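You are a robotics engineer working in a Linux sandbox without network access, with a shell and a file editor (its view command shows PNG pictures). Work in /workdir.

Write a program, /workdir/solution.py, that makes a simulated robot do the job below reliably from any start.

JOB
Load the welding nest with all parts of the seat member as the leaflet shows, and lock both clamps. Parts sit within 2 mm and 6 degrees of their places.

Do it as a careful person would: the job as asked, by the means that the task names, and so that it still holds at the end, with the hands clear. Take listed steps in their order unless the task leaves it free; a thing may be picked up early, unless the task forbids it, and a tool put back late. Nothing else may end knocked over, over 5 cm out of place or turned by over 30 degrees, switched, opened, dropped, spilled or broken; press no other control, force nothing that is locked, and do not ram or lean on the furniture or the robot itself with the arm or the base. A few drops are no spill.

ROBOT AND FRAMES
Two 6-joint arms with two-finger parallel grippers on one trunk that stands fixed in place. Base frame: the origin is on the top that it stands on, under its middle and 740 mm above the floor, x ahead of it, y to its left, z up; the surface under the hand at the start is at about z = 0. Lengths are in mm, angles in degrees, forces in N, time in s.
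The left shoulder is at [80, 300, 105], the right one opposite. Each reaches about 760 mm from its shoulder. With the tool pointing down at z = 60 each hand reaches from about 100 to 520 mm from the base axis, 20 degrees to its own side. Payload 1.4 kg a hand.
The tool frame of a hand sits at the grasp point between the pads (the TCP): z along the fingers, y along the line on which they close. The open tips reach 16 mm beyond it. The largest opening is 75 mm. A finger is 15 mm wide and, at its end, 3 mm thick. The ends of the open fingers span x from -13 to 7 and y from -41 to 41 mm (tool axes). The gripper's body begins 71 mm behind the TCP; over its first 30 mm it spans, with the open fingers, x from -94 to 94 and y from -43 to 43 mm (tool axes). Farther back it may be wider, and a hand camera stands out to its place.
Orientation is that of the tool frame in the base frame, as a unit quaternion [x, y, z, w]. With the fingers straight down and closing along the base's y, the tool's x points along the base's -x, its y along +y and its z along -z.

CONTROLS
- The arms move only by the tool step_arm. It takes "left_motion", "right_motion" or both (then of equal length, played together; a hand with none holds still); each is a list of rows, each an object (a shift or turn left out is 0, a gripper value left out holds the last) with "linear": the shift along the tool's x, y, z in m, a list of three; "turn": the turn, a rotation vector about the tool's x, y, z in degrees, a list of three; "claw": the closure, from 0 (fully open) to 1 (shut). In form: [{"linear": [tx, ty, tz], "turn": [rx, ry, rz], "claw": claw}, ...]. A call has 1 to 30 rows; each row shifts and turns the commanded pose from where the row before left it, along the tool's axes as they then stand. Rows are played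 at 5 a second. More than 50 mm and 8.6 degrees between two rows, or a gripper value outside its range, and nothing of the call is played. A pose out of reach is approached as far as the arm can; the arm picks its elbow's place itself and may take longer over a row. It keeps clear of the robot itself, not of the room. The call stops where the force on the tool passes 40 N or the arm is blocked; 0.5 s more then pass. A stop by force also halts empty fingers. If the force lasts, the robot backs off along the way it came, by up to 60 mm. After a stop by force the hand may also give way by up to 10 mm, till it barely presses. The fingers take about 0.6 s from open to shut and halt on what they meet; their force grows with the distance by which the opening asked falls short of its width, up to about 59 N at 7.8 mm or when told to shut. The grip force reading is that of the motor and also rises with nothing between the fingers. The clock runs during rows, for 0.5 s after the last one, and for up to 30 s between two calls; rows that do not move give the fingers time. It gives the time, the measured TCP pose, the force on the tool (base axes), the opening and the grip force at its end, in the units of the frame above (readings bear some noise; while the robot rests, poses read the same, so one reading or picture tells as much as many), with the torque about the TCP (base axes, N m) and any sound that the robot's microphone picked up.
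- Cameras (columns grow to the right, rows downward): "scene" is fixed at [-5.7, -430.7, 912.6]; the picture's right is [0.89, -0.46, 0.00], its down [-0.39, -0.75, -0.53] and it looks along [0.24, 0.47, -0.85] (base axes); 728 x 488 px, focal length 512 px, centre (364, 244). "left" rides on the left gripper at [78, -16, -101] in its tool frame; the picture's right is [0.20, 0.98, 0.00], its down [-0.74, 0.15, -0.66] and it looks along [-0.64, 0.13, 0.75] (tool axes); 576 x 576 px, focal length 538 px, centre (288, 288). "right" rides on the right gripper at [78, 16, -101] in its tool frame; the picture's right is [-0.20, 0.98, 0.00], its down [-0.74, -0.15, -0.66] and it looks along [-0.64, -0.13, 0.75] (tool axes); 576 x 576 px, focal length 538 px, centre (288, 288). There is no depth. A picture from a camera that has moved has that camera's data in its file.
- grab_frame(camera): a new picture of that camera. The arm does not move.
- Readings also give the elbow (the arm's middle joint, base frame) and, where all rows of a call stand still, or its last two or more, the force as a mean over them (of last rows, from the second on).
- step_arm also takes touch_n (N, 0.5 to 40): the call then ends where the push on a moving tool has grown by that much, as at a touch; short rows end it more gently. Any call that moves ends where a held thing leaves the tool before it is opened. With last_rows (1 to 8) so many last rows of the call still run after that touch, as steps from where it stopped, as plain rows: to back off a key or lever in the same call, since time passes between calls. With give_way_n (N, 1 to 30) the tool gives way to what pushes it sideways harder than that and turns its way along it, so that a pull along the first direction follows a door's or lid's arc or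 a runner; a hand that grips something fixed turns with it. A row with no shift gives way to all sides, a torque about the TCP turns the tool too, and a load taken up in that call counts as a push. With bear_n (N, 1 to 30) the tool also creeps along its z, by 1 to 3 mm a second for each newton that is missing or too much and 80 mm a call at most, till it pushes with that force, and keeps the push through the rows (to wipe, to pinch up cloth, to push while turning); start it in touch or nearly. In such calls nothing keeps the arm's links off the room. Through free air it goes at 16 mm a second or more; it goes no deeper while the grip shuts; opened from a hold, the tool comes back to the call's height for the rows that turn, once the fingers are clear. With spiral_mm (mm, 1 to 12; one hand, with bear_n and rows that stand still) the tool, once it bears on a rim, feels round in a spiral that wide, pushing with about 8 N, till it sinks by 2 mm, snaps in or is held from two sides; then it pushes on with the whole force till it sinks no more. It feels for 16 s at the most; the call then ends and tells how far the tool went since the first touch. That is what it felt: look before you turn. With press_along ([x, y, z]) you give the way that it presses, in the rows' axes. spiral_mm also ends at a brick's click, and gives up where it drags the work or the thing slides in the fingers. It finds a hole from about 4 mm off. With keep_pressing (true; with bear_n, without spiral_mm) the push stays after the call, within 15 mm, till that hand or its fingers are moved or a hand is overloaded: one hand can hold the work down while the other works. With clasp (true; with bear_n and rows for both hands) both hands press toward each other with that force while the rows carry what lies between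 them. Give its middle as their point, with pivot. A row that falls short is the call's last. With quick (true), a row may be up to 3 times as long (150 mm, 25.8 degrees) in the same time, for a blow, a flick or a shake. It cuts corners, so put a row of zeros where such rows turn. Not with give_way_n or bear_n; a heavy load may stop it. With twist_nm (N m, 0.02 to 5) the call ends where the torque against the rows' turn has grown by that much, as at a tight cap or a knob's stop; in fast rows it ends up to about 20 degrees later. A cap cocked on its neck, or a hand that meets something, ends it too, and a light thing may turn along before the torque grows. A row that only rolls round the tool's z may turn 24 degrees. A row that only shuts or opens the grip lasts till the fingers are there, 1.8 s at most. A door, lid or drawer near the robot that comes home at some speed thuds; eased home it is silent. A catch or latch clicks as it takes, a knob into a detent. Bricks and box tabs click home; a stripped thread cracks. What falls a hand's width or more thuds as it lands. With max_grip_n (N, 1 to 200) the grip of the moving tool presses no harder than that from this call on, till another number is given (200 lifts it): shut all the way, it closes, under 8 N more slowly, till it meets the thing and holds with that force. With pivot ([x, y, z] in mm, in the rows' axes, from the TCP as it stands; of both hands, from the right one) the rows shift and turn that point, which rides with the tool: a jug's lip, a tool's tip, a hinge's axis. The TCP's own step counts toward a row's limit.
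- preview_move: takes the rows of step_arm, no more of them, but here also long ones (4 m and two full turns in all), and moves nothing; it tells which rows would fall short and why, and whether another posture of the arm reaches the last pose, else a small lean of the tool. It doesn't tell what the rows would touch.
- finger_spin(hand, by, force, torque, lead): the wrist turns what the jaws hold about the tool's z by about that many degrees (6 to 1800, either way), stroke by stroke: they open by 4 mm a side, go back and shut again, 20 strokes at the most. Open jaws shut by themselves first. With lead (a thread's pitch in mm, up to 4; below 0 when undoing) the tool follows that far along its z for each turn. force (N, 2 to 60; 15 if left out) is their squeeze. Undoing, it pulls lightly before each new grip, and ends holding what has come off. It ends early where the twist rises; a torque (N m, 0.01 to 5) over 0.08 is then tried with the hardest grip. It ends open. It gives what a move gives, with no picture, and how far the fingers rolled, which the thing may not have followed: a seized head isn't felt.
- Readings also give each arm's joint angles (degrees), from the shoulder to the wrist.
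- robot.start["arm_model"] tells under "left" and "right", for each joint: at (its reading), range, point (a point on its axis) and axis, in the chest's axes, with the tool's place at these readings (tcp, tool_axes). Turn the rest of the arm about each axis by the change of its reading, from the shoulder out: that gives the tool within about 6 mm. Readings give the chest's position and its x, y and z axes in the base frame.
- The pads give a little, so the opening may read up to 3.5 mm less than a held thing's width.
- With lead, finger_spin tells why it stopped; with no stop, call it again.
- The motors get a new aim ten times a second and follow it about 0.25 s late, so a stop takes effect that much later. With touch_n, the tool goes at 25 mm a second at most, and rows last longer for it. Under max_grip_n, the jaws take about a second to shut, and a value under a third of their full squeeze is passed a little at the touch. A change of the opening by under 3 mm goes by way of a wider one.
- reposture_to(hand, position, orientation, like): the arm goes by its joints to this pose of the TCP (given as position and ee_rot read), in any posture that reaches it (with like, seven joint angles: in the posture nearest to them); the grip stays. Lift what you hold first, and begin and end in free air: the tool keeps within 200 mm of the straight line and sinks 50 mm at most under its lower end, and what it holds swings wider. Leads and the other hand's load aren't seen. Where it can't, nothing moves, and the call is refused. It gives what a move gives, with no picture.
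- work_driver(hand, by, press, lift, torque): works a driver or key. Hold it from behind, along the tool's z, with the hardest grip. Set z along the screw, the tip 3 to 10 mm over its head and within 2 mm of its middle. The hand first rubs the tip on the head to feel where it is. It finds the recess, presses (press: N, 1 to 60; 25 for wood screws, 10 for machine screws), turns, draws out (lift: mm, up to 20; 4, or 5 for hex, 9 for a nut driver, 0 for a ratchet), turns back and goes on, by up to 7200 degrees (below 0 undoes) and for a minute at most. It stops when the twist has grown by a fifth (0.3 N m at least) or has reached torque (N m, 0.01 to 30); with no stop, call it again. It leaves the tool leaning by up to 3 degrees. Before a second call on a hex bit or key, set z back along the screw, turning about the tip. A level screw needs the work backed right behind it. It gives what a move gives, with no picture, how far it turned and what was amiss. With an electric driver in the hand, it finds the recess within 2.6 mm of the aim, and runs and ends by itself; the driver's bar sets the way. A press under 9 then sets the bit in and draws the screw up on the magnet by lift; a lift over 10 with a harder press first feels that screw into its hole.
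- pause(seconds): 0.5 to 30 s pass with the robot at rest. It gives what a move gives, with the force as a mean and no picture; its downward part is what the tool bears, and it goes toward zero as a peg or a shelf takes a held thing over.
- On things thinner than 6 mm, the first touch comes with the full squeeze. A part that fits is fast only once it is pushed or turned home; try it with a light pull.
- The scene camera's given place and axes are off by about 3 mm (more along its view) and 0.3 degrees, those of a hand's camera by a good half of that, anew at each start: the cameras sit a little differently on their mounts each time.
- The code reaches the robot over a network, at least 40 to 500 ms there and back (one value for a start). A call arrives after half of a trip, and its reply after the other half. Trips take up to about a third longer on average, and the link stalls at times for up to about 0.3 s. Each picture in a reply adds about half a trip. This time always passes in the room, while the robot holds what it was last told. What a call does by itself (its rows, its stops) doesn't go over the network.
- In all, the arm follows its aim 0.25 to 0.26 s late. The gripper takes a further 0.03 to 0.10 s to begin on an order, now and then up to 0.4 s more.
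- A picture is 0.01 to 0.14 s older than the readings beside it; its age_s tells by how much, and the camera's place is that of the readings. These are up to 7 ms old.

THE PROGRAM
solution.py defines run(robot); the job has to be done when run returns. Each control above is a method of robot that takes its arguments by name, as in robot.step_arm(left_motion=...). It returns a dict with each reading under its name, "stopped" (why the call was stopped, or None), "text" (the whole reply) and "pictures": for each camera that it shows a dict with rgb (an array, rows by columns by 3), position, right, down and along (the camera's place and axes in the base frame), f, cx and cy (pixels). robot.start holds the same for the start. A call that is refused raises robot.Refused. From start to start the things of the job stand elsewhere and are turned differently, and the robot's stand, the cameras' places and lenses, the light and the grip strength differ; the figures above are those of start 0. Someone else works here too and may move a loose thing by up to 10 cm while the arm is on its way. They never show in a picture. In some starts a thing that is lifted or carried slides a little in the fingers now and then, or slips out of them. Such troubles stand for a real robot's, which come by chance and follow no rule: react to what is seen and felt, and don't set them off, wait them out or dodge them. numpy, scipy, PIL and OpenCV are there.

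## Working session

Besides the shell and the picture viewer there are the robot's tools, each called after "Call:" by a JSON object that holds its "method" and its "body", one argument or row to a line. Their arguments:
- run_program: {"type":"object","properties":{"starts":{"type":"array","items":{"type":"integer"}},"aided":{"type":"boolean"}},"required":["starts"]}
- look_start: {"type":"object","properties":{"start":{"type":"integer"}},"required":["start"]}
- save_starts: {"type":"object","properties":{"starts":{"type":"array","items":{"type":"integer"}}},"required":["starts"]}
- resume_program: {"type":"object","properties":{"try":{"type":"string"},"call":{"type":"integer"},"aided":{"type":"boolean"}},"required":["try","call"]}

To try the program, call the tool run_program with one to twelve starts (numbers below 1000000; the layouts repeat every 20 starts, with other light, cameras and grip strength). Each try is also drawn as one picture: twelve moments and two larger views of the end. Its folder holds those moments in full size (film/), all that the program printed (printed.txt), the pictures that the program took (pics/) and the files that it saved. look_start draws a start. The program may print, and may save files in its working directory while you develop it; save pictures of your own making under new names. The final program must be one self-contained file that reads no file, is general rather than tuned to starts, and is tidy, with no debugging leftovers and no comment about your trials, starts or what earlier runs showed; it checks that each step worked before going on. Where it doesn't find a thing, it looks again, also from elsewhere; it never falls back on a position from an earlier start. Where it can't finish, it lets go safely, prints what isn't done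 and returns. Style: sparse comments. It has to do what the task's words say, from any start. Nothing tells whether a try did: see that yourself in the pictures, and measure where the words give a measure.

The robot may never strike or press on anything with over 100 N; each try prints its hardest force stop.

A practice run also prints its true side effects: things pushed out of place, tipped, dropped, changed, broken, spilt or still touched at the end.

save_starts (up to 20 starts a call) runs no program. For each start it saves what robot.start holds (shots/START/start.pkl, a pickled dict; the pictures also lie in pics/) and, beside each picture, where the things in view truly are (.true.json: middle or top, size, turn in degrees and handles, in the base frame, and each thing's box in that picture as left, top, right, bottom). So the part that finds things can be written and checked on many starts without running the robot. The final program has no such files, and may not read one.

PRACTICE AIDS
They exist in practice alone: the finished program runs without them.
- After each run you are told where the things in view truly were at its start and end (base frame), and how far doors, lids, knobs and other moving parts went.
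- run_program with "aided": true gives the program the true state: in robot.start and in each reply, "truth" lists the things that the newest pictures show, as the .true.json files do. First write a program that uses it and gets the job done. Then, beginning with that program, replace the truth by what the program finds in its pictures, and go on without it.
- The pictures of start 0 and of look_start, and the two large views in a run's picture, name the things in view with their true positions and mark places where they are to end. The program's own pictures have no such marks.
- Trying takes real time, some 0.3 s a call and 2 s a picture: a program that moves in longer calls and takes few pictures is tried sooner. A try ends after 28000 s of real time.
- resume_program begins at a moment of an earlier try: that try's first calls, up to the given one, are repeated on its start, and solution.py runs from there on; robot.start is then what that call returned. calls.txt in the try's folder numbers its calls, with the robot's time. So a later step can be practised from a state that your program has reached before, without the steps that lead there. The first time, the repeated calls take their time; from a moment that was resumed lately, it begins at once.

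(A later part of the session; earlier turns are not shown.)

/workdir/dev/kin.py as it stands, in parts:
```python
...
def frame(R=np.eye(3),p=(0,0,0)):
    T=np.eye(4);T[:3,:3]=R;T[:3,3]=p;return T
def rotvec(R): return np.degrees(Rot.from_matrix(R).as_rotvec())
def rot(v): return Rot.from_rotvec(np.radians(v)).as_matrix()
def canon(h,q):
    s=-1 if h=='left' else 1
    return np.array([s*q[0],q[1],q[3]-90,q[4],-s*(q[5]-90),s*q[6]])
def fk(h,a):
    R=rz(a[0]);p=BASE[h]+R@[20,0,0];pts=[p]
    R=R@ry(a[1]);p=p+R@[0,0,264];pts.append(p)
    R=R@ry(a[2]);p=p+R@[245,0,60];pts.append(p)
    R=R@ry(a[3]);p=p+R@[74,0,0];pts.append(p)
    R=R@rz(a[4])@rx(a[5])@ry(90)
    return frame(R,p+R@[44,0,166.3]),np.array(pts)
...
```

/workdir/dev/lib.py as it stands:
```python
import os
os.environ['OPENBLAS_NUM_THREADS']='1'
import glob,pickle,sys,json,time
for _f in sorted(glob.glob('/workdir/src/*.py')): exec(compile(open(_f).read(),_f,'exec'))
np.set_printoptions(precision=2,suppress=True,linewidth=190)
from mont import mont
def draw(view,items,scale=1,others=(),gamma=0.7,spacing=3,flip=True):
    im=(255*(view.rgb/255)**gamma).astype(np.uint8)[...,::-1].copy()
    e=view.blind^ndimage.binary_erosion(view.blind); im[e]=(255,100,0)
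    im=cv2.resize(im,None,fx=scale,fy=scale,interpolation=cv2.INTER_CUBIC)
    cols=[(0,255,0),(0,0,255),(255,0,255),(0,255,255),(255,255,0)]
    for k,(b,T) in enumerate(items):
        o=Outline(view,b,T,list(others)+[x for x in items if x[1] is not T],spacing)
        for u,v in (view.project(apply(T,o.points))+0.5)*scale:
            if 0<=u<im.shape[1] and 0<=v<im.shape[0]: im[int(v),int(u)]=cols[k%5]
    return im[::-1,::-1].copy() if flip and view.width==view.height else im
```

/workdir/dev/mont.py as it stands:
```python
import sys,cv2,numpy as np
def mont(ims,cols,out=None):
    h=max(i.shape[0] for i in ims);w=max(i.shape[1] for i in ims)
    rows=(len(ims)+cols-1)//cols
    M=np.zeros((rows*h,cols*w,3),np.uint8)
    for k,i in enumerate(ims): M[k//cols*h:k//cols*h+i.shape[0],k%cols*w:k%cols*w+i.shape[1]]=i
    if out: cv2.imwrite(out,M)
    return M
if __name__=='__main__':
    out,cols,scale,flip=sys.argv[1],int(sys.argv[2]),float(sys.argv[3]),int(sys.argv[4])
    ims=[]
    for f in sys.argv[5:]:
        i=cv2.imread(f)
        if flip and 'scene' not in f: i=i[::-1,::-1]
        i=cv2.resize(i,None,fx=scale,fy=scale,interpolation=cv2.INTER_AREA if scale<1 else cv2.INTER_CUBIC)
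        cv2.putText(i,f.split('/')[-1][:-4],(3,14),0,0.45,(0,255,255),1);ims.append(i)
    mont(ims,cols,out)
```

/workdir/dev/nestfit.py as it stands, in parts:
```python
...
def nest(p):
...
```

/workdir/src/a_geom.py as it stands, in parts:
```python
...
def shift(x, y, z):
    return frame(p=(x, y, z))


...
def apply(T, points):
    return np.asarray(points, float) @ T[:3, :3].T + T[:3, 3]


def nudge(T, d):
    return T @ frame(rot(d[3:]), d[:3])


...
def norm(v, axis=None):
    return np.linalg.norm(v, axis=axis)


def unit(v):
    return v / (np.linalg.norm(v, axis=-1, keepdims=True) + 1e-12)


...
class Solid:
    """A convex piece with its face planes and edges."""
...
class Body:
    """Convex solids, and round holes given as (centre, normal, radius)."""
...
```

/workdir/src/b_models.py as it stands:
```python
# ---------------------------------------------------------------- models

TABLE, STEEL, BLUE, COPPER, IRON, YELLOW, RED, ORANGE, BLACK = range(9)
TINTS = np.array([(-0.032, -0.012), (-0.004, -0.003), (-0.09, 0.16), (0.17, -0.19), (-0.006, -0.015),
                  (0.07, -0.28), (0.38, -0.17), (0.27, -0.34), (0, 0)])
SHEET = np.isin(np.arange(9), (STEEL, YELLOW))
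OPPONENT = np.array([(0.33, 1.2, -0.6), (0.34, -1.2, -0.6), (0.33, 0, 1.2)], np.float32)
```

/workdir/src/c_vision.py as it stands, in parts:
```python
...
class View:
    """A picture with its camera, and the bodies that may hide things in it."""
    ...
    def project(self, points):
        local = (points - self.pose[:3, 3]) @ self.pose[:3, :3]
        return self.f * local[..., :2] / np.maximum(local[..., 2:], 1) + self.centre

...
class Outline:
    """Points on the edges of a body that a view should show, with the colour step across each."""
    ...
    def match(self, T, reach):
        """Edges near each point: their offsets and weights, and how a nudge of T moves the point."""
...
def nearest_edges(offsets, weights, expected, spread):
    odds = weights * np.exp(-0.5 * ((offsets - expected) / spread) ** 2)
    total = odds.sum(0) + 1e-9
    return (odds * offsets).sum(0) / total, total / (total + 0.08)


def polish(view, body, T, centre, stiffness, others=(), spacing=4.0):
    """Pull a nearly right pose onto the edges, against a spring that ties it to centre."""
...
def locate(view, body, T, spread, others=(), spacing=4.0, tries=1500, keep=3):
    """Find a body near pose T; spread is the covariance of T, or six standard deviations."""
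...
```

Call:
{"method": "run_program", "body": {
  "starts": [0,3,7,9,11,15],
  "aided": true
}}

```text
start 0: the program ran to its end; ended at 152 s after 170 calls; force stops 0; side effects: none; picture: runs/006_start0/film.png
truly, at the start (base frame, mm): narrow channel middle [132.0, 75.0, 9.0], turned -68.0 degrees; short stiffener middle [441.0, 422.0, 16.0], turned -177.0 degrees; flanged pressing middle [260.0, 389.0, 18.0], turned -70.0 degrees; seat bracket middle [503.0, 207.0, 15.0], turned 16.0 degrees; seat bracket middle [230.0, -145.0, 15.0], turned 81.0 degrees; yellow weld nut middle [199.0, -319.0, 5.0], turned 26.0 degrees; yellow weld nut middle [306.0, -106.0, 5.0], turned 12.0 degrees; yellow weld nut middle [506.0, 52.0, 5.0], turned -76.0 degrees; yellow weld nut middle [60.0, -113.0, 5.0], turned 172.0 degrees; red nest clamp middle [417.0, 154.0, 106.0], turned to 98.0 degrees (shut -3.0, open 98.0); orange nest clamp middle [417.0, 46.0, 106.0], turned to 98.0 degrees (shut -3.0, open 98.0); leaflet middle [696.0, 137.0, 133.0], turned -89.0 degrees
truly, at the end (base frame, mm): narrow channel middle [132.0, 75.0, 9.0], turned -68.0 degrees; short stiffener middle [441.0, 422.0, 16.0], turned -177.0 degrees; flanged pressing middle [260.0, 389.0, 18.0], turned -70.0 degrees; crush tube middle [466.0, -148.0, 16.0], turned 172.0 degrees; seat bracket middle [503.0, 207.0, 15.0], turned 16.0 degrees; crush tube middle [314.0, -233.0, 16.0], turned -23.0 degrees; seat bracket middle [230.0, -145.0, 15.0], turned 81.0 degrees; yellow weld nut middle [199.0, -319.0, 5.0], turned 26.0 degrees; yellow weld nut middle [306.0, -106.0, 5.0], turned 12.0 degrees; yellow weld nut middle [506.0, 52.0, 5.0], turned -76.0 degrees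; yellow weld nut middle [60.0, -113.0, 5.0], turned 172.0 degrees
truly, parts that move: red nest clamp turns from -3 (shut) to 98 (open) degrees: 98 at the start, 98 to 98 on the way, 98 at the end; orange nest clamp turns from -3 (shut) to 98 (open) degrees: 98 at the start, 98 to 98 on the way, 98 at the end

start 3: the program ran to its end; ended at 194 s after 170 calls; force stops 0; side effects: none; picture: runs/006_start3/film.png
truly, at the start (base frame, mm): narrow channel middle [119.0, 505.0, 9.0], turned 138.0 degrees; short stiffener middle [523.0, 389.0, 16.0], turned -62.0 degrees; flanged pressing middle [426.0, 583.0, 18.0], turned -88.0 degrees; crush tube middle [202.0, 234.0, 16.0], turned 44.0 degrees; seat bracket middle [214.0, -10.0, 15.0], turned 92.0 degrees; crush tube middle [449.0, 305.0, 16.0], turned 179.0 degrees; seat bracket middle [218.0, -126.0, 15.0], turned 75.0 degrees; yellow weld nut middle [558.0, 154.0, 5.0], turned -177.0 degrees; yellow weld nut middle [406.0, 57.0, 5.0], turned -39.0 degrees; orange nest clamp middle [417.0, 246.0, 106.0], turned to 98.0 degrees (shut -3.0, open 98.0); red nest clamp middle [417.0, 354.0, 106.0], turned to 98.0 degrees (shut -3.0, open 98.0); leaflet middle [688.0, 389.0, 133.0], turned -91.0 degrees
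truly, at the end (base frame, mm): narrow channel middle [119.0, 505.0, 9.0], turned 138.0 degrees; short stiffener middle [523.0, 389.0, 16.0], turned -62.0 degrees; flanged pressing middle [426.0, 583.0, 18.0], turned -88.0 degrees; crush tube middle [202.0, 234.0, 16.0], turned 44.0 degrees; seat bracket middle [214.0, -10.0, 15.0], turned 92.0 degrees; crush tube middle [449.0, 305.0, 16.0], turned 179.0 degrees; seat bracket middle [218.0, -126.0, 15.0], turned 75.0 degrees; yellow weld nut middle [558.0, 154.0, 5.0], turned -177.0 degrees; yellow weld nut middle [305.0, 16.0, 5.0], turned 4.0 degrees; yellow weld nut middle [464.0, -132.0, 5.0], turned -53.0 degrees; yellow weld nut middle [406.0, 57.0, 5.0], turned -39.0 degrees
truly, parts that move: orange nest clamp turns from -3 (shut) to 98 (open) degrees: 98 at the start, 98 to 98 on the way, 98 at the end; red nest clamp turns from -3 (shut) to 98 (open) degrees: 98 at the start, 98 to 98 on the way, 98 at the end

start 7: the program ran to its end; ended at 193 s after 170 calls; force stops 0; side effects: none; picture: runs/006_start7/film.png
truly, at the start (base frame, mm): narrow channel middle [177.0, 18.0, 9.0], turned -88.0 degrees; flanged pressing middle [358.0, 216.0, 18.0], turned 161.0 degrees; crush tube middle [455.0, -149.0, 16.0], turned 118.0 degrees; seat bracket middle [187.0, -199.0, 15.0], turned 69.0 degrees; crush tube middle [540.0, -225.0, 16.0], turned -79.0 degrees; seat bracket middle [354.0, -423.0, 15.0], turned -171.0 degrees; yellow weld nut middle [512.0, -383.0, 5.0], turned 39.0 degrees; yellow weld nut middle [84.0, -596.0, 5.0], turned 6.0 degrees; yellow weld nut middle [258.0, -373.0, 5.0], turned 68.0 degrees; yellow weld nut middle [212.0, -411.0, 5.0],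 turned -115.0 degrees; orange nest clamp middle [417.0, -254.0, 106.0], turned to 98.0 degrees (shut -3.0, open 98.0); red nest clamp middle [417.0, -146.0, 106.0], turned to 98.0 degrees (shut -3.0, open 98.0); notebook middle [730.0, 350.0, 7.0], turned -98.0 degrees; leaflet middle [700.0, -252.0, 133.0], turned -86.0 degrees
truly, at the end (base frame, mm): narrow channel middle [177.0, 18.0, 9.0], turned -88.0 degrees; short stiffener middle [455.0, 85.0, 16.0], turned -4.0 degrees; flanged pressing middle [358.0, 216.0, 18.0], turned 161.0 degrees; crush tube middle [455.0, -149.0, 16.0], turned 118.0 degrees; seat bracket middle [187.0, -199.0, 15.0], turned 69.0 degrees; crush tube middle [540.0, -225.0, 16.0], turned -79.0 degrees; seat bracket middle [354.0, -423.0, 15.0], turned -171.0 degrees; yellow weld nut middle [512.0, -383.0, 5.0], turned 39.0 degrees; yellow weld nut middle [84.0, -596.0, 5.0], turned 6.0 degrees; yellow weld nut middle [258.0, -373.0, 5.0], turned 68.0 degrees; yellow weld nut middle [212.0, -411.0, 5.0], turned -115.0 degrees
truly, parts that move: orange nest clamp turns from -3 (shut) to 98 (open) degrees: 98 at the start, 98 to 98 on the way, 98 at the end; red nest clamp turns from -3 (shut) to 98 (open) degrees: 98 at the start, 98 to 98 on the way, 98 at the end

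start 9: the program ran to its end; ended at 157 s after 170 calls; force stops 0; side effects: none; picture: runs/006_start9/film.png
truly, at the start (base frame, mm): narrow channel middle [183.0, 473.0, 9.0], turned -79.0 degrees; short stiffener middle [652.0, 426.0, 16.0], turned 156.0 degrees; flanged pressing middle [364.0, 489.0, 18.0], turned -93.0 degrees; crush tube middle [525.0, 95.0, 16.0], turned -152.0 degrees; seat bracket middle [155.0, 105.0, 15.0], turned -77.0 degrees; crush tube middle [301.0, -16.0, 16.0], turned -66.0 degrees; seat bracket middle [469.0, -127.0, 15.0], turned -67.0 degrees; yellow weld nut middle [381.0, -113.0, 5.0], turned -150.0 degrees; yellow weld nut middle [396.0, -12.0, 5.0], turned 109.0 degrees; yellow weld nut middle [95.0, -6.0, 5.0], turned 9.0 degrees; red nest clamp middle [417.0, 254.0, 106.0], turned to 98.0 degrees (shut -3.0, open 98.0); orange nest clamp middle [417.0, 146.0, 106.0], turned to 98.0 degrees (shut -3.0, open 98.0)
truly, at the end (base frame, mm): narrow channel middle [183.0, 473.0, 9.0], turned -79.0 degrees; short stiffener middle [652.0, 426.0, 16.0], turned 156.0 degrees; flanged pressing middle [364.0, 489.0, 18.0], turned -93.0 degrees; crush tube middle [525.0, 95.0, 16.0], turned -152.0 degrees; seat bracket middle [155.0, 105.0, 15.0], turned -77.0 degrees; crush tube middle [301.0, -16.0, 16.0], turned -66.0 degrees; seat bracket middle [469.0, -127.0, 15.0], turned -67.0 degrees; yellow weld nut middle [381.0, -113.0, 5.0], turned -150.0 degrees; yellow weld nut middle [301.0, -311.0, 5.0], turned -92.0 degrees; yellow weld nut middle [396.0, -12.0, 5.0], turned 109.0 degrees; yellow weld nut middle [95.0, -6.0, 5.0], turned 9.0 degrees
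truly, parts that move: red nest clamp turns from -3 (shut) to 98 (open) degrees: 98 at the start, 98 to 98 on the way, 98 at the end; orange nest clamp turns from -3 (shut) to 98 (open) degrees: 98 at the start, 98 to 98 on the way, 98 at the end

start 11: the program ran to its end; ended at 185 s after 170 calls; force stops 0; side effects: none; picture: runs/006_start11/film.png
truly, at the start (base frame, mm): narrow channel middle [44.0, 149.0, 9.0], turned 10.0 degrees; short stiffener middle [342.0, 160.0, 16.0], turned 143.0 degrees; flanged pressing middle [246.0, 337.0, 18.0], turned -24.0 degrees; crush tube middle [439.0, -106.0, 16.0], turned -146.0 degrees; seat bracket middle [123.0, -132.0, 15.0], turned 88.0 degrees; crush tube middle [493.0, -100.0, 16.0], turned -47.0 degrees; seat bracket middle [341.0, -316.0, 15.0], turned 89.0 degrees; yellow weld nut middle [469.0, -374.0, 5.0], turned 41.0 degrees; yellow weld nut middle [443.0, 37.0, 5.0], turned -74.0 degrees; yellow weld nut middle [132.0, -218.0, 5.0], turned 74.0 degrees; orange nest clamp middle [367.0, -104.0, 106.0], turned to 98.0 degrees (shut -3.0, open 98.0); red nest clamp middle [367.0, 4.0, 106.0], turned to 98.0 degrees (shut -3.0, open 98.0); notebook middle [680.0, 500.0, 7.0], turned -98.0 degrees; leaflet middle [665.0, -8.0, 133.0], turned -82.0 degrees
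truly, at the end (base frame, mm): narrow channel middle [44.0, 149.0, 9.0], turned 10.0 degrees; flanged pressing middle [246.0, 337.0, 18.0], turned -24.0 degrees; crush tube middle [439.0, -106.0, 16.0], turned -146.0 degrees; seat bracket middle [123.0, -132.0, 15.0], turned 88.0 degrees; crush tube middle [493.0, -100.0, 16.0], turned -47.0 degrees; seat bracket middle [341.0, -316.0, 15.0], turned 89.0 degrees; yellow weld nut middle [469.0, -374.0, 5.0], turned 41.0 degrees; yellow weld nut middle [443.0, 37.0, 5.0], turned -74.0 degrees; yellow weld nut middle [132.0, -218.0, 5.0], turned 74.0 degrees
truly, parts that move: orange nest clamp turns from -3 (shut) to 98 (open) degrees: 98 at the start, 98 to 98 on the way, 98 at the end; red nest clamp turns from -3 (shut) to 98 (open) degrees: 98 at the start, 98 to 98 on the way, 98 at the end

start 15: the program ran to its end; ended at 164 s after 170 calls; force stops 0; side effects: none; picture: runs/006_start15/film.png
truly, at the start (base frame, mm): narrow channel middle [139.0, -55.0, 9.0], turned -109.0 degrees; short stiffener middle [571.0, 149.0, 16.0], turned 88.0 degrees; flanged pressing middle [289.0, 190.0, 18.0], turned -104.0 degrees; crush tube middle [193.0, -287.0, 16.0], turned -26.0 degrees; seat bracket middle [426.0, -434.0, 15.0], turned -173.0 degrees; seat bracket middle [310.0, -378.0, 15.0], turned -75.0 degrees; yellow weld nut middle [150.0, -475.0, 5.0], turned 152.0 degrees; yellow weld nut middle [389.0, 98.0, 5.0], turned 110.0 degrees; yellow weld nut middle [324.0, -297.0, 5.0], turned 172.0 degrees; orange nest clamp middle [417.0, -154.0, 106.0], turned to 98.0 degrees (shut -3.0, open 98.0); red nest clamp middle [417.0, -46.0, 106.0], turned to 98.0 degrees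 (shut -3.0, open 98.0); leaflet middle [661.0, -173.0, 133.0], turned -77.0 degrees; notebook middle [730.0, 450.0, 7.0], turned -98.0 degrees
truly, at the end (base frame, mm): narrow channel middle [139.0, -55.0, 9.0], turned -109.0 degrees; short stiffener middle [571.0, 149.0, 16.0], turned 88.0 degrees; flanged pressing middle [289.0, 190.0, 18.0], turned -104.0 degrees; crush tube middle [193.0, -287.0, 16.0], turned -26.0 degrees; seat bracket middle [426.0, -434.0, 15.0], turned -173.0 degrees; crush tube middle [237.0, -462.0, 16.0], turned -99.0 degrees; seat bracket middle [310.0, -378.0, 15.0], turned -75.0 degrees; yellow weld nut middle [389.0, 98.0, 5.0], turned 110.0 degrees; yellow weld nut middle [324.0, -297.0, 5.0], turned 172.0 degrees
truly, parts that move: orange nest clamp turns from -3 (shut) to 98 (open) degrees: 98 at the start, 98 to 98 on the way, 98 at the end; red nest clamp turns from -3 (shut) to 98 (open) degrees: 98 at the start, 98 to 98 on the way, 98 at the end
```

```bash
ls /workdir/runs
```

```text
002_start1
003_start0
004_start0
005_start0
006_start0
006_start11
006_start15
006_start3
006_start7
006_start9
```

```bash
cd /workdir; cat > dev/an1.py <<'EOF'
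from kin import *
import pickle
for s in (0,7):
    log=pickle.load(open(f'runs/006_start{s}/log.pkl','rb'))
    q0=[l for l in log if l['tag']=='step'][0]['cmd']
    for j in range(6):
        L=[l for l in log if l['tag']==f'step{j}']
        print(s,j,'cmd',np.array([l['cmd'][j]-q0[j] for l in L]))
        print('     q ',np.array([canon(l['h'],l['r'][l['h']+'_joint angles'])[j]-q0[j] for l in L]))
def jac(h,q):
    T=fk(h,q)[0];return np.array([np.r_[(fk(h,q+d)[0][:3,3]-T[:3,3])/1000,np.radians(rotvec(fk(h,q+d)[0][:3,:3]@T[:3,:3].T))] for d in np.eye(6)*0.01]).T/np.radians(0.01)
for s in (0,3,7,9,11,15):
    log=pickle.load(open(f'runs/006_start{s}/log.pkl','rb'))
    L=[l for l in log if l['tag']!='scene'];h=L[0]['h']
    Q=np.array([canon(h,l['r'][h+'_joint angles']) for l in L]);C=np.array([l['cmd'] for l in L])
    tau=np.array([jac(h,q).T@np.r_[l['r'][h+'_wrist_force'],l['r'][h+'_ft_torque']] for q,l in zip(Q,L)])
    print(s,h,'fk err',np.std([fk(h,q)[0][:3,3]-l['r'][h+'_position'] for q,l in zip(Q,L)],0),np.mean([fk(h,q)[0][:3,3]-l['r'][h+'_position'] for q,l in zip(Q,L)],0))
    for j in range(6):
        e=(C-Q)[:,j];A=np.c_[tau[:,j],np.ones(len(L))];x=np.linalg.lstsq(A,e,rcond=None)[0]
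        m=np.r_[0,np.diff(C[:,j])];big=np.abs(m)>5
        print('   j',j,'deg/Nm',x,'res',np.std(A@x-e).round(2),'band+',np.round([e[big&(m>0)].mean(),e[big&(m>0)].std()],2),'band-',np.round([e[big&(m<0)].mean(),e[big&(m<0)].std()],2))
EOF
python3 dev/an1.py
```

```text
0 0 cmd [ 0.2   0.4   0.6   0.8   0.4   0.   -0.2  -0.4  -0.48 -0.56 -0.64 -0.72 -0.8   0.  ]
     q  [-0.45 -0.15  0.05  0.35  0.35  0.05  0.05 -0.05 -0.05 -0.25 -0.25 -0.35 -0.35 -0.15]
0 1 cmd [ 0.62  1.25  1.88  2.5   1.25  0.   -0.62 -1.25 -1.5  -1.75 -2.   -2.25 -2.5   0.  ]
     q  [ 1.09  1.09  1.19  1.19  1.09  1.09  0.89  0.09 -0.01 -0.71 -0.81 -0.91 -1.01 -0.91]
0 2 cmd [ 0.63  1.25  1.87  2.5   1.25  0.   -0.62 -1.25 -1.5  -1.75 -2.   -2.25 -2.5   0.  ]
     q  [-0.06  0.54  1.24  1.84  1.84  1.74  1.24  0.24  0.14 -0.16 -0.46 -0.56 -0.96 -0.66]
0 3 cmd [ 0.62  1.25  1.88  2.5   1.25  0.   -0.62 -1.25 -1.5  -1.75 -2.   -2.25 -2.5   0.  ]
     q  [ 0.57  0.67  0.77  1.07  1.07  0.87  0.27  0.07 -0.73 -0.83 -0.83 -1.03 -1.33 -1.13]
0 4 cmd [ 0.62  1.25  1.88  2.5   1.25  0.   -0.63 -1.25 -1.5  -1.75 -2.   -2.25 -2.5  -0.  ]
     q  [-0.6 -0.   0.6  1.3  1.4  1.1  0.9  0.3 -0.3 -0.5 -0.5 -1.1 -1.1 -0.8]
0 5 cmd [ 0.62  1.25  1.88  2.5   1.25  0.   -0.62 -1.25 -1.5  -1.75 -2.   -2.25 -2.5   0.  ]
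     q  [-0.15  0.15  0.95  1.65  1.75  1.15  0.25 -0.35 -0.45 -1.05 -1.15 -1.15 -1.75 -1.15]
7 0 cmd [ 0.2   0.4   0.6   0.8   0.4   0.   -0.2  -0.4  -0.48 -0.56 -0.64 -0.72 -0.8   0.  ]
     q  [ 0.73  0.73  0.83  0.93  0.83  0.63  0.63  0.33  0.13  0.13  0.13 -0.07 -0.17  0.13]
7 1 cmd [ 0.62  1.25  1.88  2.5   1.25  0.   -0.62 -1.25 -1.5  -1.75 -2.   -2.25 -2.5   0.  ]
     q  [-0.36  0.34  1.14  1.54  1.44  1.34  0.94  0.44 -0.26 -0.46 -0.66 -0.66 -1.26 -0.86]
7 2 cmd [ 0.63  1.25  1.88  2.5   1.25  0.   -0.62 -1.25 -1.5  -1.75 -2.   -2.25 -2.5   0.  ]
     q  [ 0.19  0.19  0.99  1.19  1.39  0.89  0.59 -0.01 -0.41 -0.91 -1.11 -1.21 -1.51 -1.01]
7 3 cmd [ 0.62  1.25  1.88  2.5   1.25  0.   -0.62 -1.25 -1.5  -1.75 -2.   -2.25 -2.5   0.  ]
     q  [ 0.97  1.07  1.07  1.27  1.07  0.97  0.97  0.47 -0.03 -0.13 -0.53 -0.63 -1.13 -1.03]
7 4 cmd [ 0.62  1.25  1.88  2.5   1.25  0.   -0.62 -1.25 -1.5  -1.75 -2.   -2.25 -2.5   0.  ]
     q  [ 0.5  0.6  0.7  1.4  1.3  1.1  0.4  0.1 -0.3 -0.5 -0.9 -1.1 -1.4 -1.2]
7 5 cmd [ 0.62  1.25  1.88  2.5   1.25  0.   -0.62 -1.25 -1.5  -1.75 -2.   -2.25 -2.5   0.  ]
     q  [ 0.53  0.73  1.33  1.63  1.73  1.33  0.43 -0.07 -0.17 -0.47 -0.47 -1.07 -1.27 -0.87]
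0 left fk err [0.2  0.19 0.19] [ 0.01  0.02 -0.06]
   j 0 deg/Nm [-0.67  0.11] res 0.23 band+ [0.64 0.11] band- [0.04 0.35]
   j 1 deg/Nm [0.46 0.26] res 0.88 band+ [1.   0.16] band- [-1.22  0.19]
   j 2 deg/Nm [-0.63 -0.28] res 0.31 band+ [0.61 0.29] band- [-1.39  0.23]
   j 3 deg/Nm [ 0.41 -0.03] res 0.81 band+ [1.12 0.07] band- [-1.    0.16]
   j 4 deg/Nm [-1.66  0.37] res 0.73 band+ [0.99 0.  ] band- [-1.48  0.07]
   j 5 deg/Nm [-2.13  0.33] res 0.56 band+ [1.17 0.11] band- [-0.74  0.17]
3 left fk err [0.22 0.19 0.19] [ 0.01  0.01 -0.02]
   j 0 deg/Nm [-0.83 -0.05] res 0.25 band+ [0.41 0.06] band- [-0.42  0.39]
   j 1 deg/Nm [-0.35  0.3 ] res 0.65 band+ [0.9  0.14] band- [-0.97  0.04]
   j 2 deg/Nm [-0.65 -0.11] res 0.33 band+ [0.71 0.1 ] band- [-1.27  0.03]
   j 3 deg/Nm [-0.71 -0.03] res 0.95 band+ [1.37 0.11] band- [-1.13  0.14]
   j 4 deg/Nm [-0.95  0.39] res 0.75 band+ [1.32 0.04] band- [-1.24  0.07]
   j 5 deg/Nm [-3.5  -0.06] res 0.5 band+ [0.96 0.15] band- [-1.07  0.14]
7 right fk err [0.19 0.17 0.21] [ 0.03  0.01 -0.04]
   j 0 deg/Nm [-0.63 -0.21] res 0.21 band+ [0.17 0.19] band- [-0.37  0.33]
   j 1 deg/Nm [0.01 0.1 ] res 0.61 band+ [0.66 0.28] band- [-0.89  0.14]
   j 2 deg/Nm [-0.74  0.24] res 0.36 band+ [1.15 0.2 ] band- [-1.17  0.22]
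   j 3 deg/Nm [-0.22 -0.3 ] res 1.08 band+ [1.22 0.24] band- [-1.34  0.  ]
   j 4 deg/Nm [-2.26 -0.15] res 0.61 band+ [0.99 0.15] band- [-0.99  0.15]
   j 5 deg/Nm [-3.84 -0.36] res 0.55 band+ [0.91 0.26] band- [-1.23  0.21]
9 left fk err [0.23 0.2  0.23] [0.05 0.03 0.02]
   j 0 deg/Nm [-0.99  0.11] res 0.23 band+ [0.79 0.15] band- [-0.21  0.31]
   j 1 deg/Nm [-0.38  0.42] res 0.75 band+ [0.88 0.17] band- [-1.29  0.22]
   j 2 deg/Nm [-0.62 -0.23] res 0.31 band+ [0.61 0.24] band- [-1.12  0.25]
   j 3 deg/Nm [ 0.32 -0.13] res 0.93 band+ [1.44 0.12] band- [-1.42  0.  ]
   j 4 deg/Nm [-0.13  0.17] res 0.56 band+ [0.74 0.08] band- [-0.98  0.04]
   j 5 deg/Nm [-2.16  0.2 ] res 0.53 band+ [0.93 0.17] band- [-0.73  0.22]
11 right fk err [0.2  0.21 0.22] [-0.    0.01 -0.04]
   j 0 deg/Nm [-0.84 -0.23] res 0.23 band+ [0.08 0.37] band- [-0.7   0.09]
   j 1 deg/Nm [-0.15  0.35] res 0.73 band+ [0.98 0.21] band- [-0.99  0.33]
   j 2 deg/Nm [-0.67 -0.  ] res 0.34 band+ [0.75 0.19] band- [-1.53  0.24]
   j 3 deg/Nm [0.14 0.22] res 0.88 band+ [1.44 0.09] band- [-1.26  0.22]
   j 4 deg/Nm [-1.24  0.44] res 0.83 band+ [1.12 0.11] band- [-1.32  0.  ]
   j 5 deg/Nm [-4.07 -0.2 ] res 0.48 band+ [0.91 0.12] band- [-0.93  0.12]
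15 right fk err [0.19 0.2  0.21] [ 0.02  0.05 -0.03]
   j 0 deg/Nm [-0.96 -0.32] res 0.24 band+ [0.02 0.48] band- [-0.75  0.08]
   j 1 deg/Nm [0.12 0.39] res 0.79 band+ [1.08 0.2 ] band- [-1.44  0.2 ]
   j 2 deg/Nm [-0.61 -0.06] res 0.36 band+ [0.9  0.23] band- [-1.31  0.19]
   j 3 deg/Nm [-0.05 -0.02] res 0.86 band+ [1.4  0.22] band- [-1.15  0.26]
   j 4 deg/Nm [-2.16 -0.23] res 0.73 band+ [1.26 0.04] band- [-1.05  0.  ]
   j 5 deg/Nm [-3.61 -0.49] res 0.52 band+ [0.81 0.21] band- [-1.24  0.14]
```

```bash
cd /workdir; cat > dev/pfit.py <<'EOF'
from lib import *
def pfit(make,P,views,poses,fixed=(),spreads=(6,4,3,2,1.5,1,0.7,0.7),others=None,pose_sd=np.ones(6)*30,eps=0.2,psd=3,args=None,group=None,anchor=0.0):
    P0=dict(P);P=dict(P);keys=[k for k in P if k not in fixed];n=len(keys);poses=list(poses);first=list(poses)
    args=args or [()]*len(views);group=group or list(range(len(views)))
    for sp in spreads:
        BB={a:(make(P,*a),[make({**P,k:P[k]+eps},*a) for k in keys]) for a in set(args)}
        N=n+6*len(poses);H=np.diag(np.r_[np.ones(n)/psd**2,np.tile(1/np.asarray(pose_sd,float)**2,len(poses))]);st=[]
        g=-H@np.r_[[anchor*(P[k]-P0[k]) for k in keys],np.ravel([gap(a,b) for a,b in zip(first,poses)])]
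        for vi,v in enumerate(views):
            i=group[vi];T=poses[i];B,Bs=BB[args[vi]]
            ot=others(vi,T) if others else ()
            o=Outline(v,B,T,ot,3)
            if len(o)<8: continue
            off,w,J=o.match(T,int(3*sp)+1);tg,tr=nearest_edges(off,w,0,sp)
            px=v.project(apply(T,o.points));A=np.zeros((len(o),N));A[:,n+6*i:n+6*i+6]=J
            tan=unit(o.ahead-o.points);eye=apply(inv(T),v.pose[:3,3])
            for j,b in enumerate(Bs):
                e=b.edges;fr=[((eye-e[:,:3])*e[:,k:k+3]).sum(1)>0 for k in(6,9)];e=e[(fr[0]!=fr[1])|(fr[0]&(e[:,12]>0))]
                a,d=e[:,:3],e[:,3:6]-e[:,:3];t=np.clip((o.points@d.T-(a*d).sum(1))/(d*d).sum(1),0,1)
                q=a+t[...,None]*d;dist=norm(q-o.points[:,None],2)+3*(1-np.abs(tan@unit(d).T));k=dist.argmin(1);r=np.arange(len(k))
                A[:,j]=((v.project(apply(T,q[r,k]))-px)*o.normals).sum(1)/eps*(dist[r,k]<3)
            wt=tr/sp**2/max(1,tr.sum()/100)
            H+=(A.T*wt)@A;g+=(A.T*wt)@tg;st.append((tr.mean(),np.sqrt((tr*tg**2).sum()/tr.sum())))
        x=np.linalg.solve(H,g)
        for j,k in enumerate(keys):P[k]+=float(np.clip(x[j],-3,3))
        poses=[nudge(T,x[n+6*i:n+6*i+6]) for i,T in enumerate(poses)]
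        print(sp,np.mean(st,0),end='; ',flush=True)
    print('\n'+', '.join(f'{k}={P[k]:.2f}' for k in P))
    return P,poses
EOF
cat > dev/fing3.py <<'EOF'
from pfit import *
MOUNT={'left':frame(rot([-34.36,-27.96,74.71]),[77.5,-16.2,-101.3]),'right':frame(rot([-29.48,-36.25,96.85]),[77.5,16.2,-102.3])}
P0=dict(tz=16,tf=5,tb=-6,tt=2.5,tfo=4,ti=0.0,kz=-15,kf=8,kb=-29,ki=0.3,ko=7,kfo=8,sz=-52,sf=8,sb=-58,si=3,so=24,sfo=7,uo=25,ufo=7)
def fing(p,w):
    g=type('g',(),p);S=[]
    def ring(z,f,b,i,o,fo): return [(f,i,z),(b,i,z),(b,i+1,z),(fo,o,z)]
    R=[ring(g.tz,g.tf,g.tb,g.ti,g.tt,g.tfo),ring(g.kz,g.kf,g.kb,g.ki,g.ko,g.kfo),ring(g.sz,g.sf,g.sb,g.si,g.so,g.sfo),ring(-68,g.sf,g.sb,g.si,g.uo,g.ufo)]
    for s in(1,-1):
        for a,b in zip(R,R[1:]): S.append(Solid((np.array(a+b,float)+[0,w/2,0])*[1,s,1],BLACK))
    return Body(S)
vs=[];args=[];grp=[];hs=[]
for k,s in enumerate((0,3,7,9,11,15)):
    for l in pickle.load(open(f'runs/006_start{s}/log.pkl','rb')):
        if l['tag']=='finger':
            v=View(l['pic'],MOUNT[l['h']]);v.blind[480:]=True;vs.append(v);args.append((round(l['r'][l['h']+'_width']/3.75)*3.75,));grp.append(k)
    hs.append(l.get('h'))
P,poses=pfit(fing,P0,vs,[np.eye(4)]*6,fixed=('ti',),args=args,group=grp,pose_sd=[1,1,1,.2,.2,.2],spreads=(8,6,4,3,2,2,1.5,1.5,1,1,1,.7,.7),anchor=1,psd=4)
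for T in poses: print(gap(np.eye(4),T))
mont([draw(vs[k],[(fing(P,*args[k]),poses[grp[k]])],1) for k in (0,5,10,15,16,21)],3,'tmp/m.png')
EOF
python3 dev/fing3.py
```

```text
8 [0.8  4.43]; 6 [0.81 2.52]; 4 [0.79 1.74]; 3 [0.78 1.4 ]; 2 [0.75 1.18]; 2 [0.75 1.13]; 1.5 [0.72 1.03]; 1.5 [0.72 1.  ]; 1 [0.65 0.81]; 1 [0.65 0.75]; 1 [0.65 0.75]; 0.7 [0.59 0.63]; 0.7 [0.59 0.62]; 
tz=14.28, tf=5.83, tb=-5.98, tt=2.06, tfo=7.38, ti=0.00, kz=-14.78, kf=12.30, kb=-30.08, ki=0.71, ko=6.23, kfo=8.52, sz=-53.96, sf=-2.33, sb=-62.11, si=2.74, so=21.47, sfo=10.18, uo=30.19, ufo=-5.55
[-0.07  0.06 -1.51 -0.57  0.   -0.23]
[-1.6  -1.2   2.69 -0.6  -0.09 -0.38]
[-0.46  0.79 -1.95  0.5   0.18  0.48]
[-0.93 -0.27  1.01 -0.59 -0.07 -0.44]
[ 0.49  2.29 -1.25  0.6   0.25  0.23]
[-0.42  0.53  1.08  0.63  0.21  0.63]
```

View /workdir/tmp/m.png

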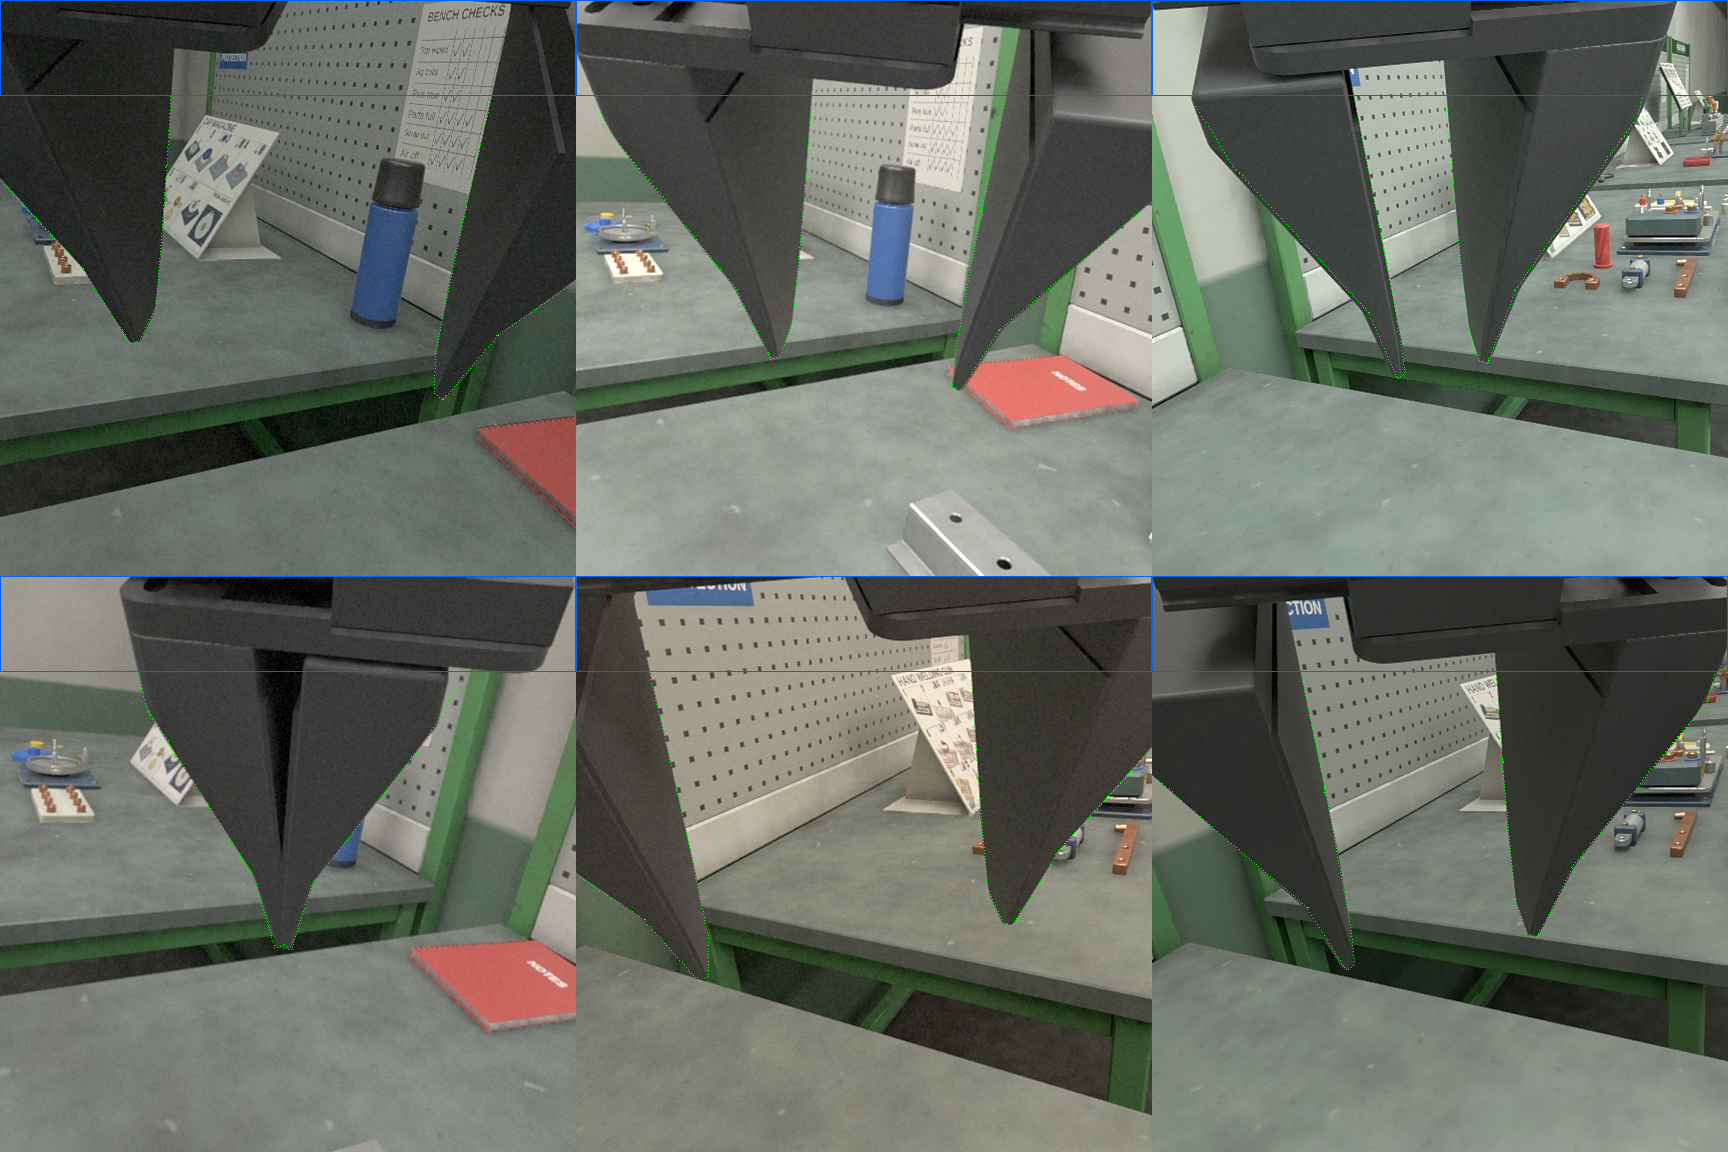

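```bash
cd /workdir; cat > dev/fing4.py <<'EOF'
from pfit import *
MOUNT={'left':frame(rot([-34.36,-27.96,74.71]),[77.5,-16.2,-101.3]),'right':frame(rot([-29.48,-36.25,96.85]),[77.5,16.2,-102.3])}
P0=dict(tz=15,tf=6,tb=-6,tt=2.1,kz=-15,kf=9,kb=-30,ki=0.7,ko=6.2,sz=-52,sf=9,sb=-60,si=2.7,so=22,so2=22,sb2=-60)
def fing(p,w,side):
    g=type('g',(),p);S=[]
    def ring(z,f,b,i,o): return [(f,i,z),(b,i,z),(b,i+1,z),(f,o,z)]
    for s in(1,-1):
        so,sb=(g.so,g.sb) if s==side else (g.so2,g.sb2)
        R=[ring(g.tz,g.tf,g.tb,0,g.tt),ring(g.kz,g.kf,g.kb,g.ki,g.ko),ring(g.sz,g.sf,sb,g.si,so)]
        for a,b in zip(R,R[1:]): S.append(Solid((np.array(a+b,float)+[0,w/2,0])*[1,s,1],BLACK))
    return Body(S)
vs=[];args=[];grp=[];hs=[];rep=[]
def add(p,h,r,k):
    v=View(p);T=frame(Rotation.from_quat(r[h+'_ee_rot']).as_matrix(),r[h+'_position']);M=inv(T)@v.pose
    v.pose=MOUNT[h];v.blind[400:]=True;vs.append(v);args.append((round(r[h+'_width']/3.75)*3.75,1 if h=='left' else -1));grp.append(k)
    if k==len(hs): hs.append(h);rep.append(MOUNT[h][:3,3]-M[:3,3])
for k,s in enumerate((0,3,7,9,11,15)):
    for l in pickle.load(open(f'runs/006_start{s}/log.pkl','rb')):
        if l['tag']=='finger': add(l['pic'],l['h'],l['r'],k)
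for s in range(20):
    r=pickle.load(open(f'shots/{s}/start.pkl','rb'))
    for h in MOUNT: add(r['pictures'][h],h,r,len(hs))
P,poses=pfit(fing,P0,vs,[np.eye(4)]*len(hs),fixed=('sz',),args=args,group=grp,pose_sd=[1,1,1,.17,.17,.17],spreads=(8,6,4,3,2,1.5,1,1,.7,.7),anchor=1,psd=4)
G=np.array([gap(np.eye(4),T) for T in poses]);hs=np.array(hs);rep=np.array(rep)
for h in MOUNT:
    print(h,G[hs==h].mean(0),G[hs==h].std(0),[np.corrcoef(G[hs==h,j],rep[hs==h,j])[0,1].round(2) for j in range(3)])
for k,s in enumerate((0,3,7,9,11,15)): print(hs[k],G[k],G[6+2*s+(hs[k]=='right')],rep[k])
EOF
python3 dev/fing4.py
```

```text
8 [0.81 4.58]; 6 [0.83 1.84]; 4 [0.82 1.2 ]; 3 [0.82 0.96]; 2 [0.8  0.82]; 1.5 [0.79 0.72]; 1 [0.75 0.61]; 1 [0.76 0.56]; 0.7 [0.72 0.5 ]; 0.7 [0.73 0.48]; 
tz=14.61, tf=5.72, tb=-6.25, tt=2.92, kz=-14.27, kf=7.50, kb=-30.90, ki=0.67, ko=6.45, sz=-52.00, sf=8.92, sb=-55.76, si=2.83, so=20.60, so2=20.98, sb2=-58.66
left [-0.12 -0.29  0.14 -0.37  0.01 -0.14] [1.53 0.74 1.5  0.06 0.12 0.06] [np.float64(-0.04), np.float64(0.33), np.float64(0.12)]
right [ 0.13  0.53 -0.54  0.36  0.04  0.17] [1.6  1.04 1.55 0.11 0.08 0.1 ] [np.float64(-0.05), np.float64(0.24), np.float64(0.15)]
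left [ 0.75  0.09 -1.82 -0.46 -0.12 -0.14] [ 0.66  0.06 -1.61 -0.34  0.08 -0.11] [0.04 0.75 0.01]
left [-0.83 -1.18  2.42 -0.45 -0.31 -0.27] [-0.92 -1.15  2.67 -0.33 -0.03 -0.14] [-0.85 -0.56  0.59]
right [ 0.32  0.76 -2.16  0.39  0.06  0.36] [ 0.26  0.75 -2.07  0.25  0.15  0.27] [ 0.53 -0.12 -0.09]
left [-0.13 -0.22  0.77 -0.47 -0.19 -0.27] [-0.12 -0.25  0.83 -0.28  0.04 -0.17] [ 0.53  0.27 -0.35]
right [ 1.25  2.25 -1.52  0.46  0.06  0.1 ] [ 1.19  2.3  -1.36  0.34  0.23  0.14] [ 0.26  0.06 -0.02]
right [0.33 0.49 0.83 0.5  0.01 0.49] [0.31 0.44 0.95 0.3  0.2  0.26] [ 0.31  0.34 -0.47]
```

```bash
cd /workdir; cat >> src/b_models.py <<'EOF'

MOUNTS = {'left': frame(rot((-34.36, -27.96, 74.71)), (77.5, -16.2, -101.3)),
          'right': frame(rot((-29.48, -36.25, 96.85)), (77.5, 16.2, -102.3))}
# Sections of a finger: z, front, back, inner face, outer face.
FINGER = ((14.6, 5.7, -6.3, 0, 2.9), (-14.3, 7.5, -31, 0.7, 6.5), (-52, 8.9, -57, 2.8, 20.8), (-71, 14, -60, 2.8, 24))


def make_fingers(width):
    rings = [[(f, i, z), (b, i, z), (b, i + 1, z), (f, o, z)] for z, f, b, i, o in FINGER]
    return Body([Solid((np.array(a + b) + (0, width / 2, 0)) * (1, side, 1), BLACK)
                 for side in (1, -1) for a, b in zip(rings, rings[1:])])
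EOF
cat > dev/cal1.py <<'EOF'
from nestfit import *
from pfit import pfit
import kin
P,_=pickle.load(open('tmp/nestP.pkl','rb'));B=nest(P)
def hview(p,mount,w,Ttool):
    v=View(p,mount);m=np.zeros((576,576),np.uint8)
    for s in make_fingers(w).solids: cv2.fillConvexPoly(m,cv2.convexHull(np.rint(v.project(s.points)).astype(np.int32)),1)
    m[500:]=1
    v.blind=cv2.dilate(m,np.ones((13,13)))>0;v.pose=Ttool@mount;return v
if __name__=='__main__':
  out={}
  for s in (0,3,7,9,11,15):
    log=pickle.load(open(f'runs/006_start{s}/log.pkl','rb'));res=[]
    l=[l for l in log if l['tag']=='finger'][0];h=l['h']
    v=View(l['pic'],MOUNTS[h]);v.blind[400:]=True
    f=locate(v,make_fingers(75),np.eye(4),[1.5,1.5,1.5,.1,.1,.1]);mount=inv(f.pose)@MOUNTS[h]
    for i,l in enumerate(log):
        if l['tag'] in('scene','finger') or l['pic'] is None: continue
        r=l['r'];T=frame(Rotation.from_quat(r[h+'_ee_rot']).as_matrix(),r[h+'_position'])
        v=hview(l['pic'],mount,75,T);N=shift(*l['nest'])
        f=locate(v,B,N,[7,7,7,2.5,2.5,2.5],tries=4000)
        f=polish(v,B,f.pose,f.pose,np.eye(6)*.01)
        true=N@inv(f.pose)@T
        res.append(dict(i=i,tag=l['tag'],T=T,true=true,q=kin.canon(h,r[h+'_joint angles']),cmd=l['cmd'],score=f.score,N=N,mount=mount,h=h,info=f.information))
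    out[s]=res
    print(s,np.array([r['score'] for r in res]))
    E=np.array([np.r_[r['true'][:3,3]-r['T'][:3,3],rotvec(r['true'][:3,:3]@r['T'][:3,:3].T)] for r in res])
    print(' nest',np.median(E[:22],0),E[:22].std(0),'step',E[22:].std(0))
    if s in(0,7): print(E[22:]-E[22])
  pickle.dump(out,open('tmp/cal1.pkl','wb'))
EOF
python3 dev/cal1.py
```

```text
0 [0.69 0.69 0.6  0.64 0.68 0.63 0.69 0.6  0.66 0.67 0.61 0.59 0.64 0.62 0.61 0.58 0.67 0.56 0.65 0.65 0.67 0.65 0.59 0.6  0.6  0.59 0.6  0.6  0.6  0.62 0.62 0.59 0.6
 0.59 0.57 0.59 0.59 0.59 0.58 0.58 0.59]
 nest [-0.66  2.88 -3.76  0.99 -0.15  0.67] [1.25 0.78 0.81 0.29 0.26 0.2 ] step [0.54 0.54 0.24 0.1  0.12 0.11]
[[ 0.    0.    0.    0.    0.    0.  ]
 [ 0.15  0.09  0.14 -0.16 -0.14  0.01]
 [ 0.71  1.78  0.3  -0.07 -0.05  0.34]
 [ 0.98  1.71  0.21  0.04 -0.    0.5 ]
 [ 0.78  1.06  0.81 -0.05 -0.13  0.31]
 [ 0.69  1.04  0.23 -0.09 -0.07  0.29]
 [ 0.55  1.22 -0.12  0.03  0.04  0.29]
 [ 0.45  0.27  0.77 -0.03 -0.25  0.2 ]
 [ 0.43  0.98  0.38 -0.03 -0.17  0.27]
 [ 0.18  1.01  0.19 -0.11  0.06  0.26]
 [ 1.09  0.04  0.29 -0.29 -0.27  0.18]
 [ 0.48  0.81  0.42 -0.15 -0.07  0.24]
 [-0.19  0.5   0.45 -0.14 -0.05  0.08]
 [ 1.27  0.19  0.43 -0.27 -0.26  0.24]
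 [ 1.93  1.3   0.81 -0.1  -0.32  0.23]
 [ 1.75  0.78  0.22 -0.01 -0.39  0.21]
 [ 1.15  0.22  0.18 -0.25 -0.22  0.15]
 [ 1.06  0.33  0.39 -0.24 -0.19  0.12]
 [ 0.69  0.33  0.29 -0.21 -0.14  0.18]]
3 [0.67 0.69 0.59 0.65 0.65 0.61 0.67 0.54 0.64 0.66 0.6  0.61 0.63 0.64 0.64 0.65 0.65 0.57 0.63 0.64 0.62 0.62 0.59 0.58 0.58 0.58 0.58 0.57 0.57 0.59 0.57 0.55 0.57
 0.56 0.56 0.56 0.56 0.56 0.55 0.55 0.56]
 nest [ 0.12  0.83 -0.83  1.46 -2.09 -1.42] [0.87 0.85 0.53 0.37 0.29 0.2 ] step [0.35 0.55 0.43 0.11 0.08 0.14]
7 [0.74 0.73 0.72 0.72 0.79 0.76 0.74 0.72 0.74 0.71 0.71 0.64 0.7  0.7  0.68 0.72 0.77 0.63 0.74 0.7  0.75 0.69 0.72 0.72 0.72 0.71 0.7  0.71 0.71 0.72 0.71 0.7  0.69
 0.7  0.69 0.7  0.7  0.69 0.69 0.69 0.68]
 nest [-1.01  0.44 -2.91  0.5  -0.74 -0.24] [0.69 0.75 0.79 0.24 0.27 0.21] step [0.5  0.54 0.32 0.09 0.14 0.13]
[[ 0.    0.    0.    0.    0.    0.  ]
 [ 0.22 -0.96  0.   -0.   -0.06 -0.43]
 [-0.03  0.02 -0.1   0.01  0.06 -0.14]
 [ 0.1   0.06  0.03 -0.08  0.05 -0.07]
 [ 0.36 -1.17  0.36  0.02 -0.07 -0.38]
 [ 0.21 -1.24 -0.22  0.01  0.13 -0.36]
 [ 0.27 -1.44 -0.16 -0.04  0.18 -0.37]
 [-0.3  -1.54 -0.64 -0.04  0.12 -0.43]
 [ 0.31 -1.19  0.08  0.02 -0.09 -0.34]
 [ 0.05 -1.13  0.4  -0.04 -0.04 -0.27]
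 [ 1.53 -0.65  0.22  0.07 -0.27 -0.34]
 [ 0.36 -1.57  0.26 -0.03  0.04 -0.32]
 [ 0.38 -0.49  0.65  0.02 -0.02 -0.12]
 [ 1.02 -1.02  0.46 -0.2  -0.23 -0.12]
 [ 0.9  -0.18  0.62  0.03 -0.23 -0.11]
 [ 0.92 -0.75  0.41 -0.01 -0.22 -0.12]
 [ 1.16 -1.76  0.48 -0.22 -0.16 -0.18]
 [ 1.36 -0.86  0.36 -0.26 -0.25 -0.2 ]
 [ 0.74 -1.14  0.47 -0.12 -0.14 -0.16]]
9 [0.67 0.68 0.62 0.63 0.68 0.64 0.67 0.6  0.64 0.65 0.6  0.6  0.63 0.63 0.6  0.63 0.67 0.55 0.65 0.63 0.65 0.63 0.6  0.6  0.6  0.61 0.61 0.61 0.6  0.62 0.62 0.59 0.6
 0.61 0.6  0.6  0.59 0.59 0.58 0.59 0.6 ]
 nest [-2.32  2.34 -2.84  0.03  1.09  1.55] [0.99 1.03 1.08 0.32 0.34 0.26] step [0.45 0.47 0.2  0.08 0.12 0.11]
11 [0.72 0.73 0.66 0.71 0.73 0.7  0.71 0.71 0.7  0.66 0.62 0.67 0.68 0.67 0.69 0.71 0.57 0.69 0.68 0.69 0.69 0.65 0.64 0.65 0.65 0.64 0.66 0.65 0.66 0.66 0.66 0.65 0.66
 0.66 0.65 0.65 0.64 0.66 0.66 0.66 0.66]
 nest [ 5.35 -7.84 -5.36 -2.99 -0.39  1.01] [1.16 0.85 1.02 0.31 0.23 0.2 ] step [0.52 0.43 0.34 0.12 0.12 0.11]
15 [0.71 0.73 0.66 0.7  0.75 0.7  0.72 0.68 0.69 0.7  0.66 0.62 0.66 0.65 0.63 0.63 0.72 0.6  0.68 0.68 0.71 0.69 0.69 0.68 0.69 0.68 0.66 0.68 0.68 0.67 0.68 0.66 0.67
 0.67 0.64 0.65 0.64 0.65 0.66 0.66 0.65]
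 nest [-1.53 -6.03 -2.97  0.35  1.96 -0.24] [1.09 1.15 1.35 0.29 0.26 0.28] step [0.61 0.53 0.28 0.11 0.12 0.13]
```

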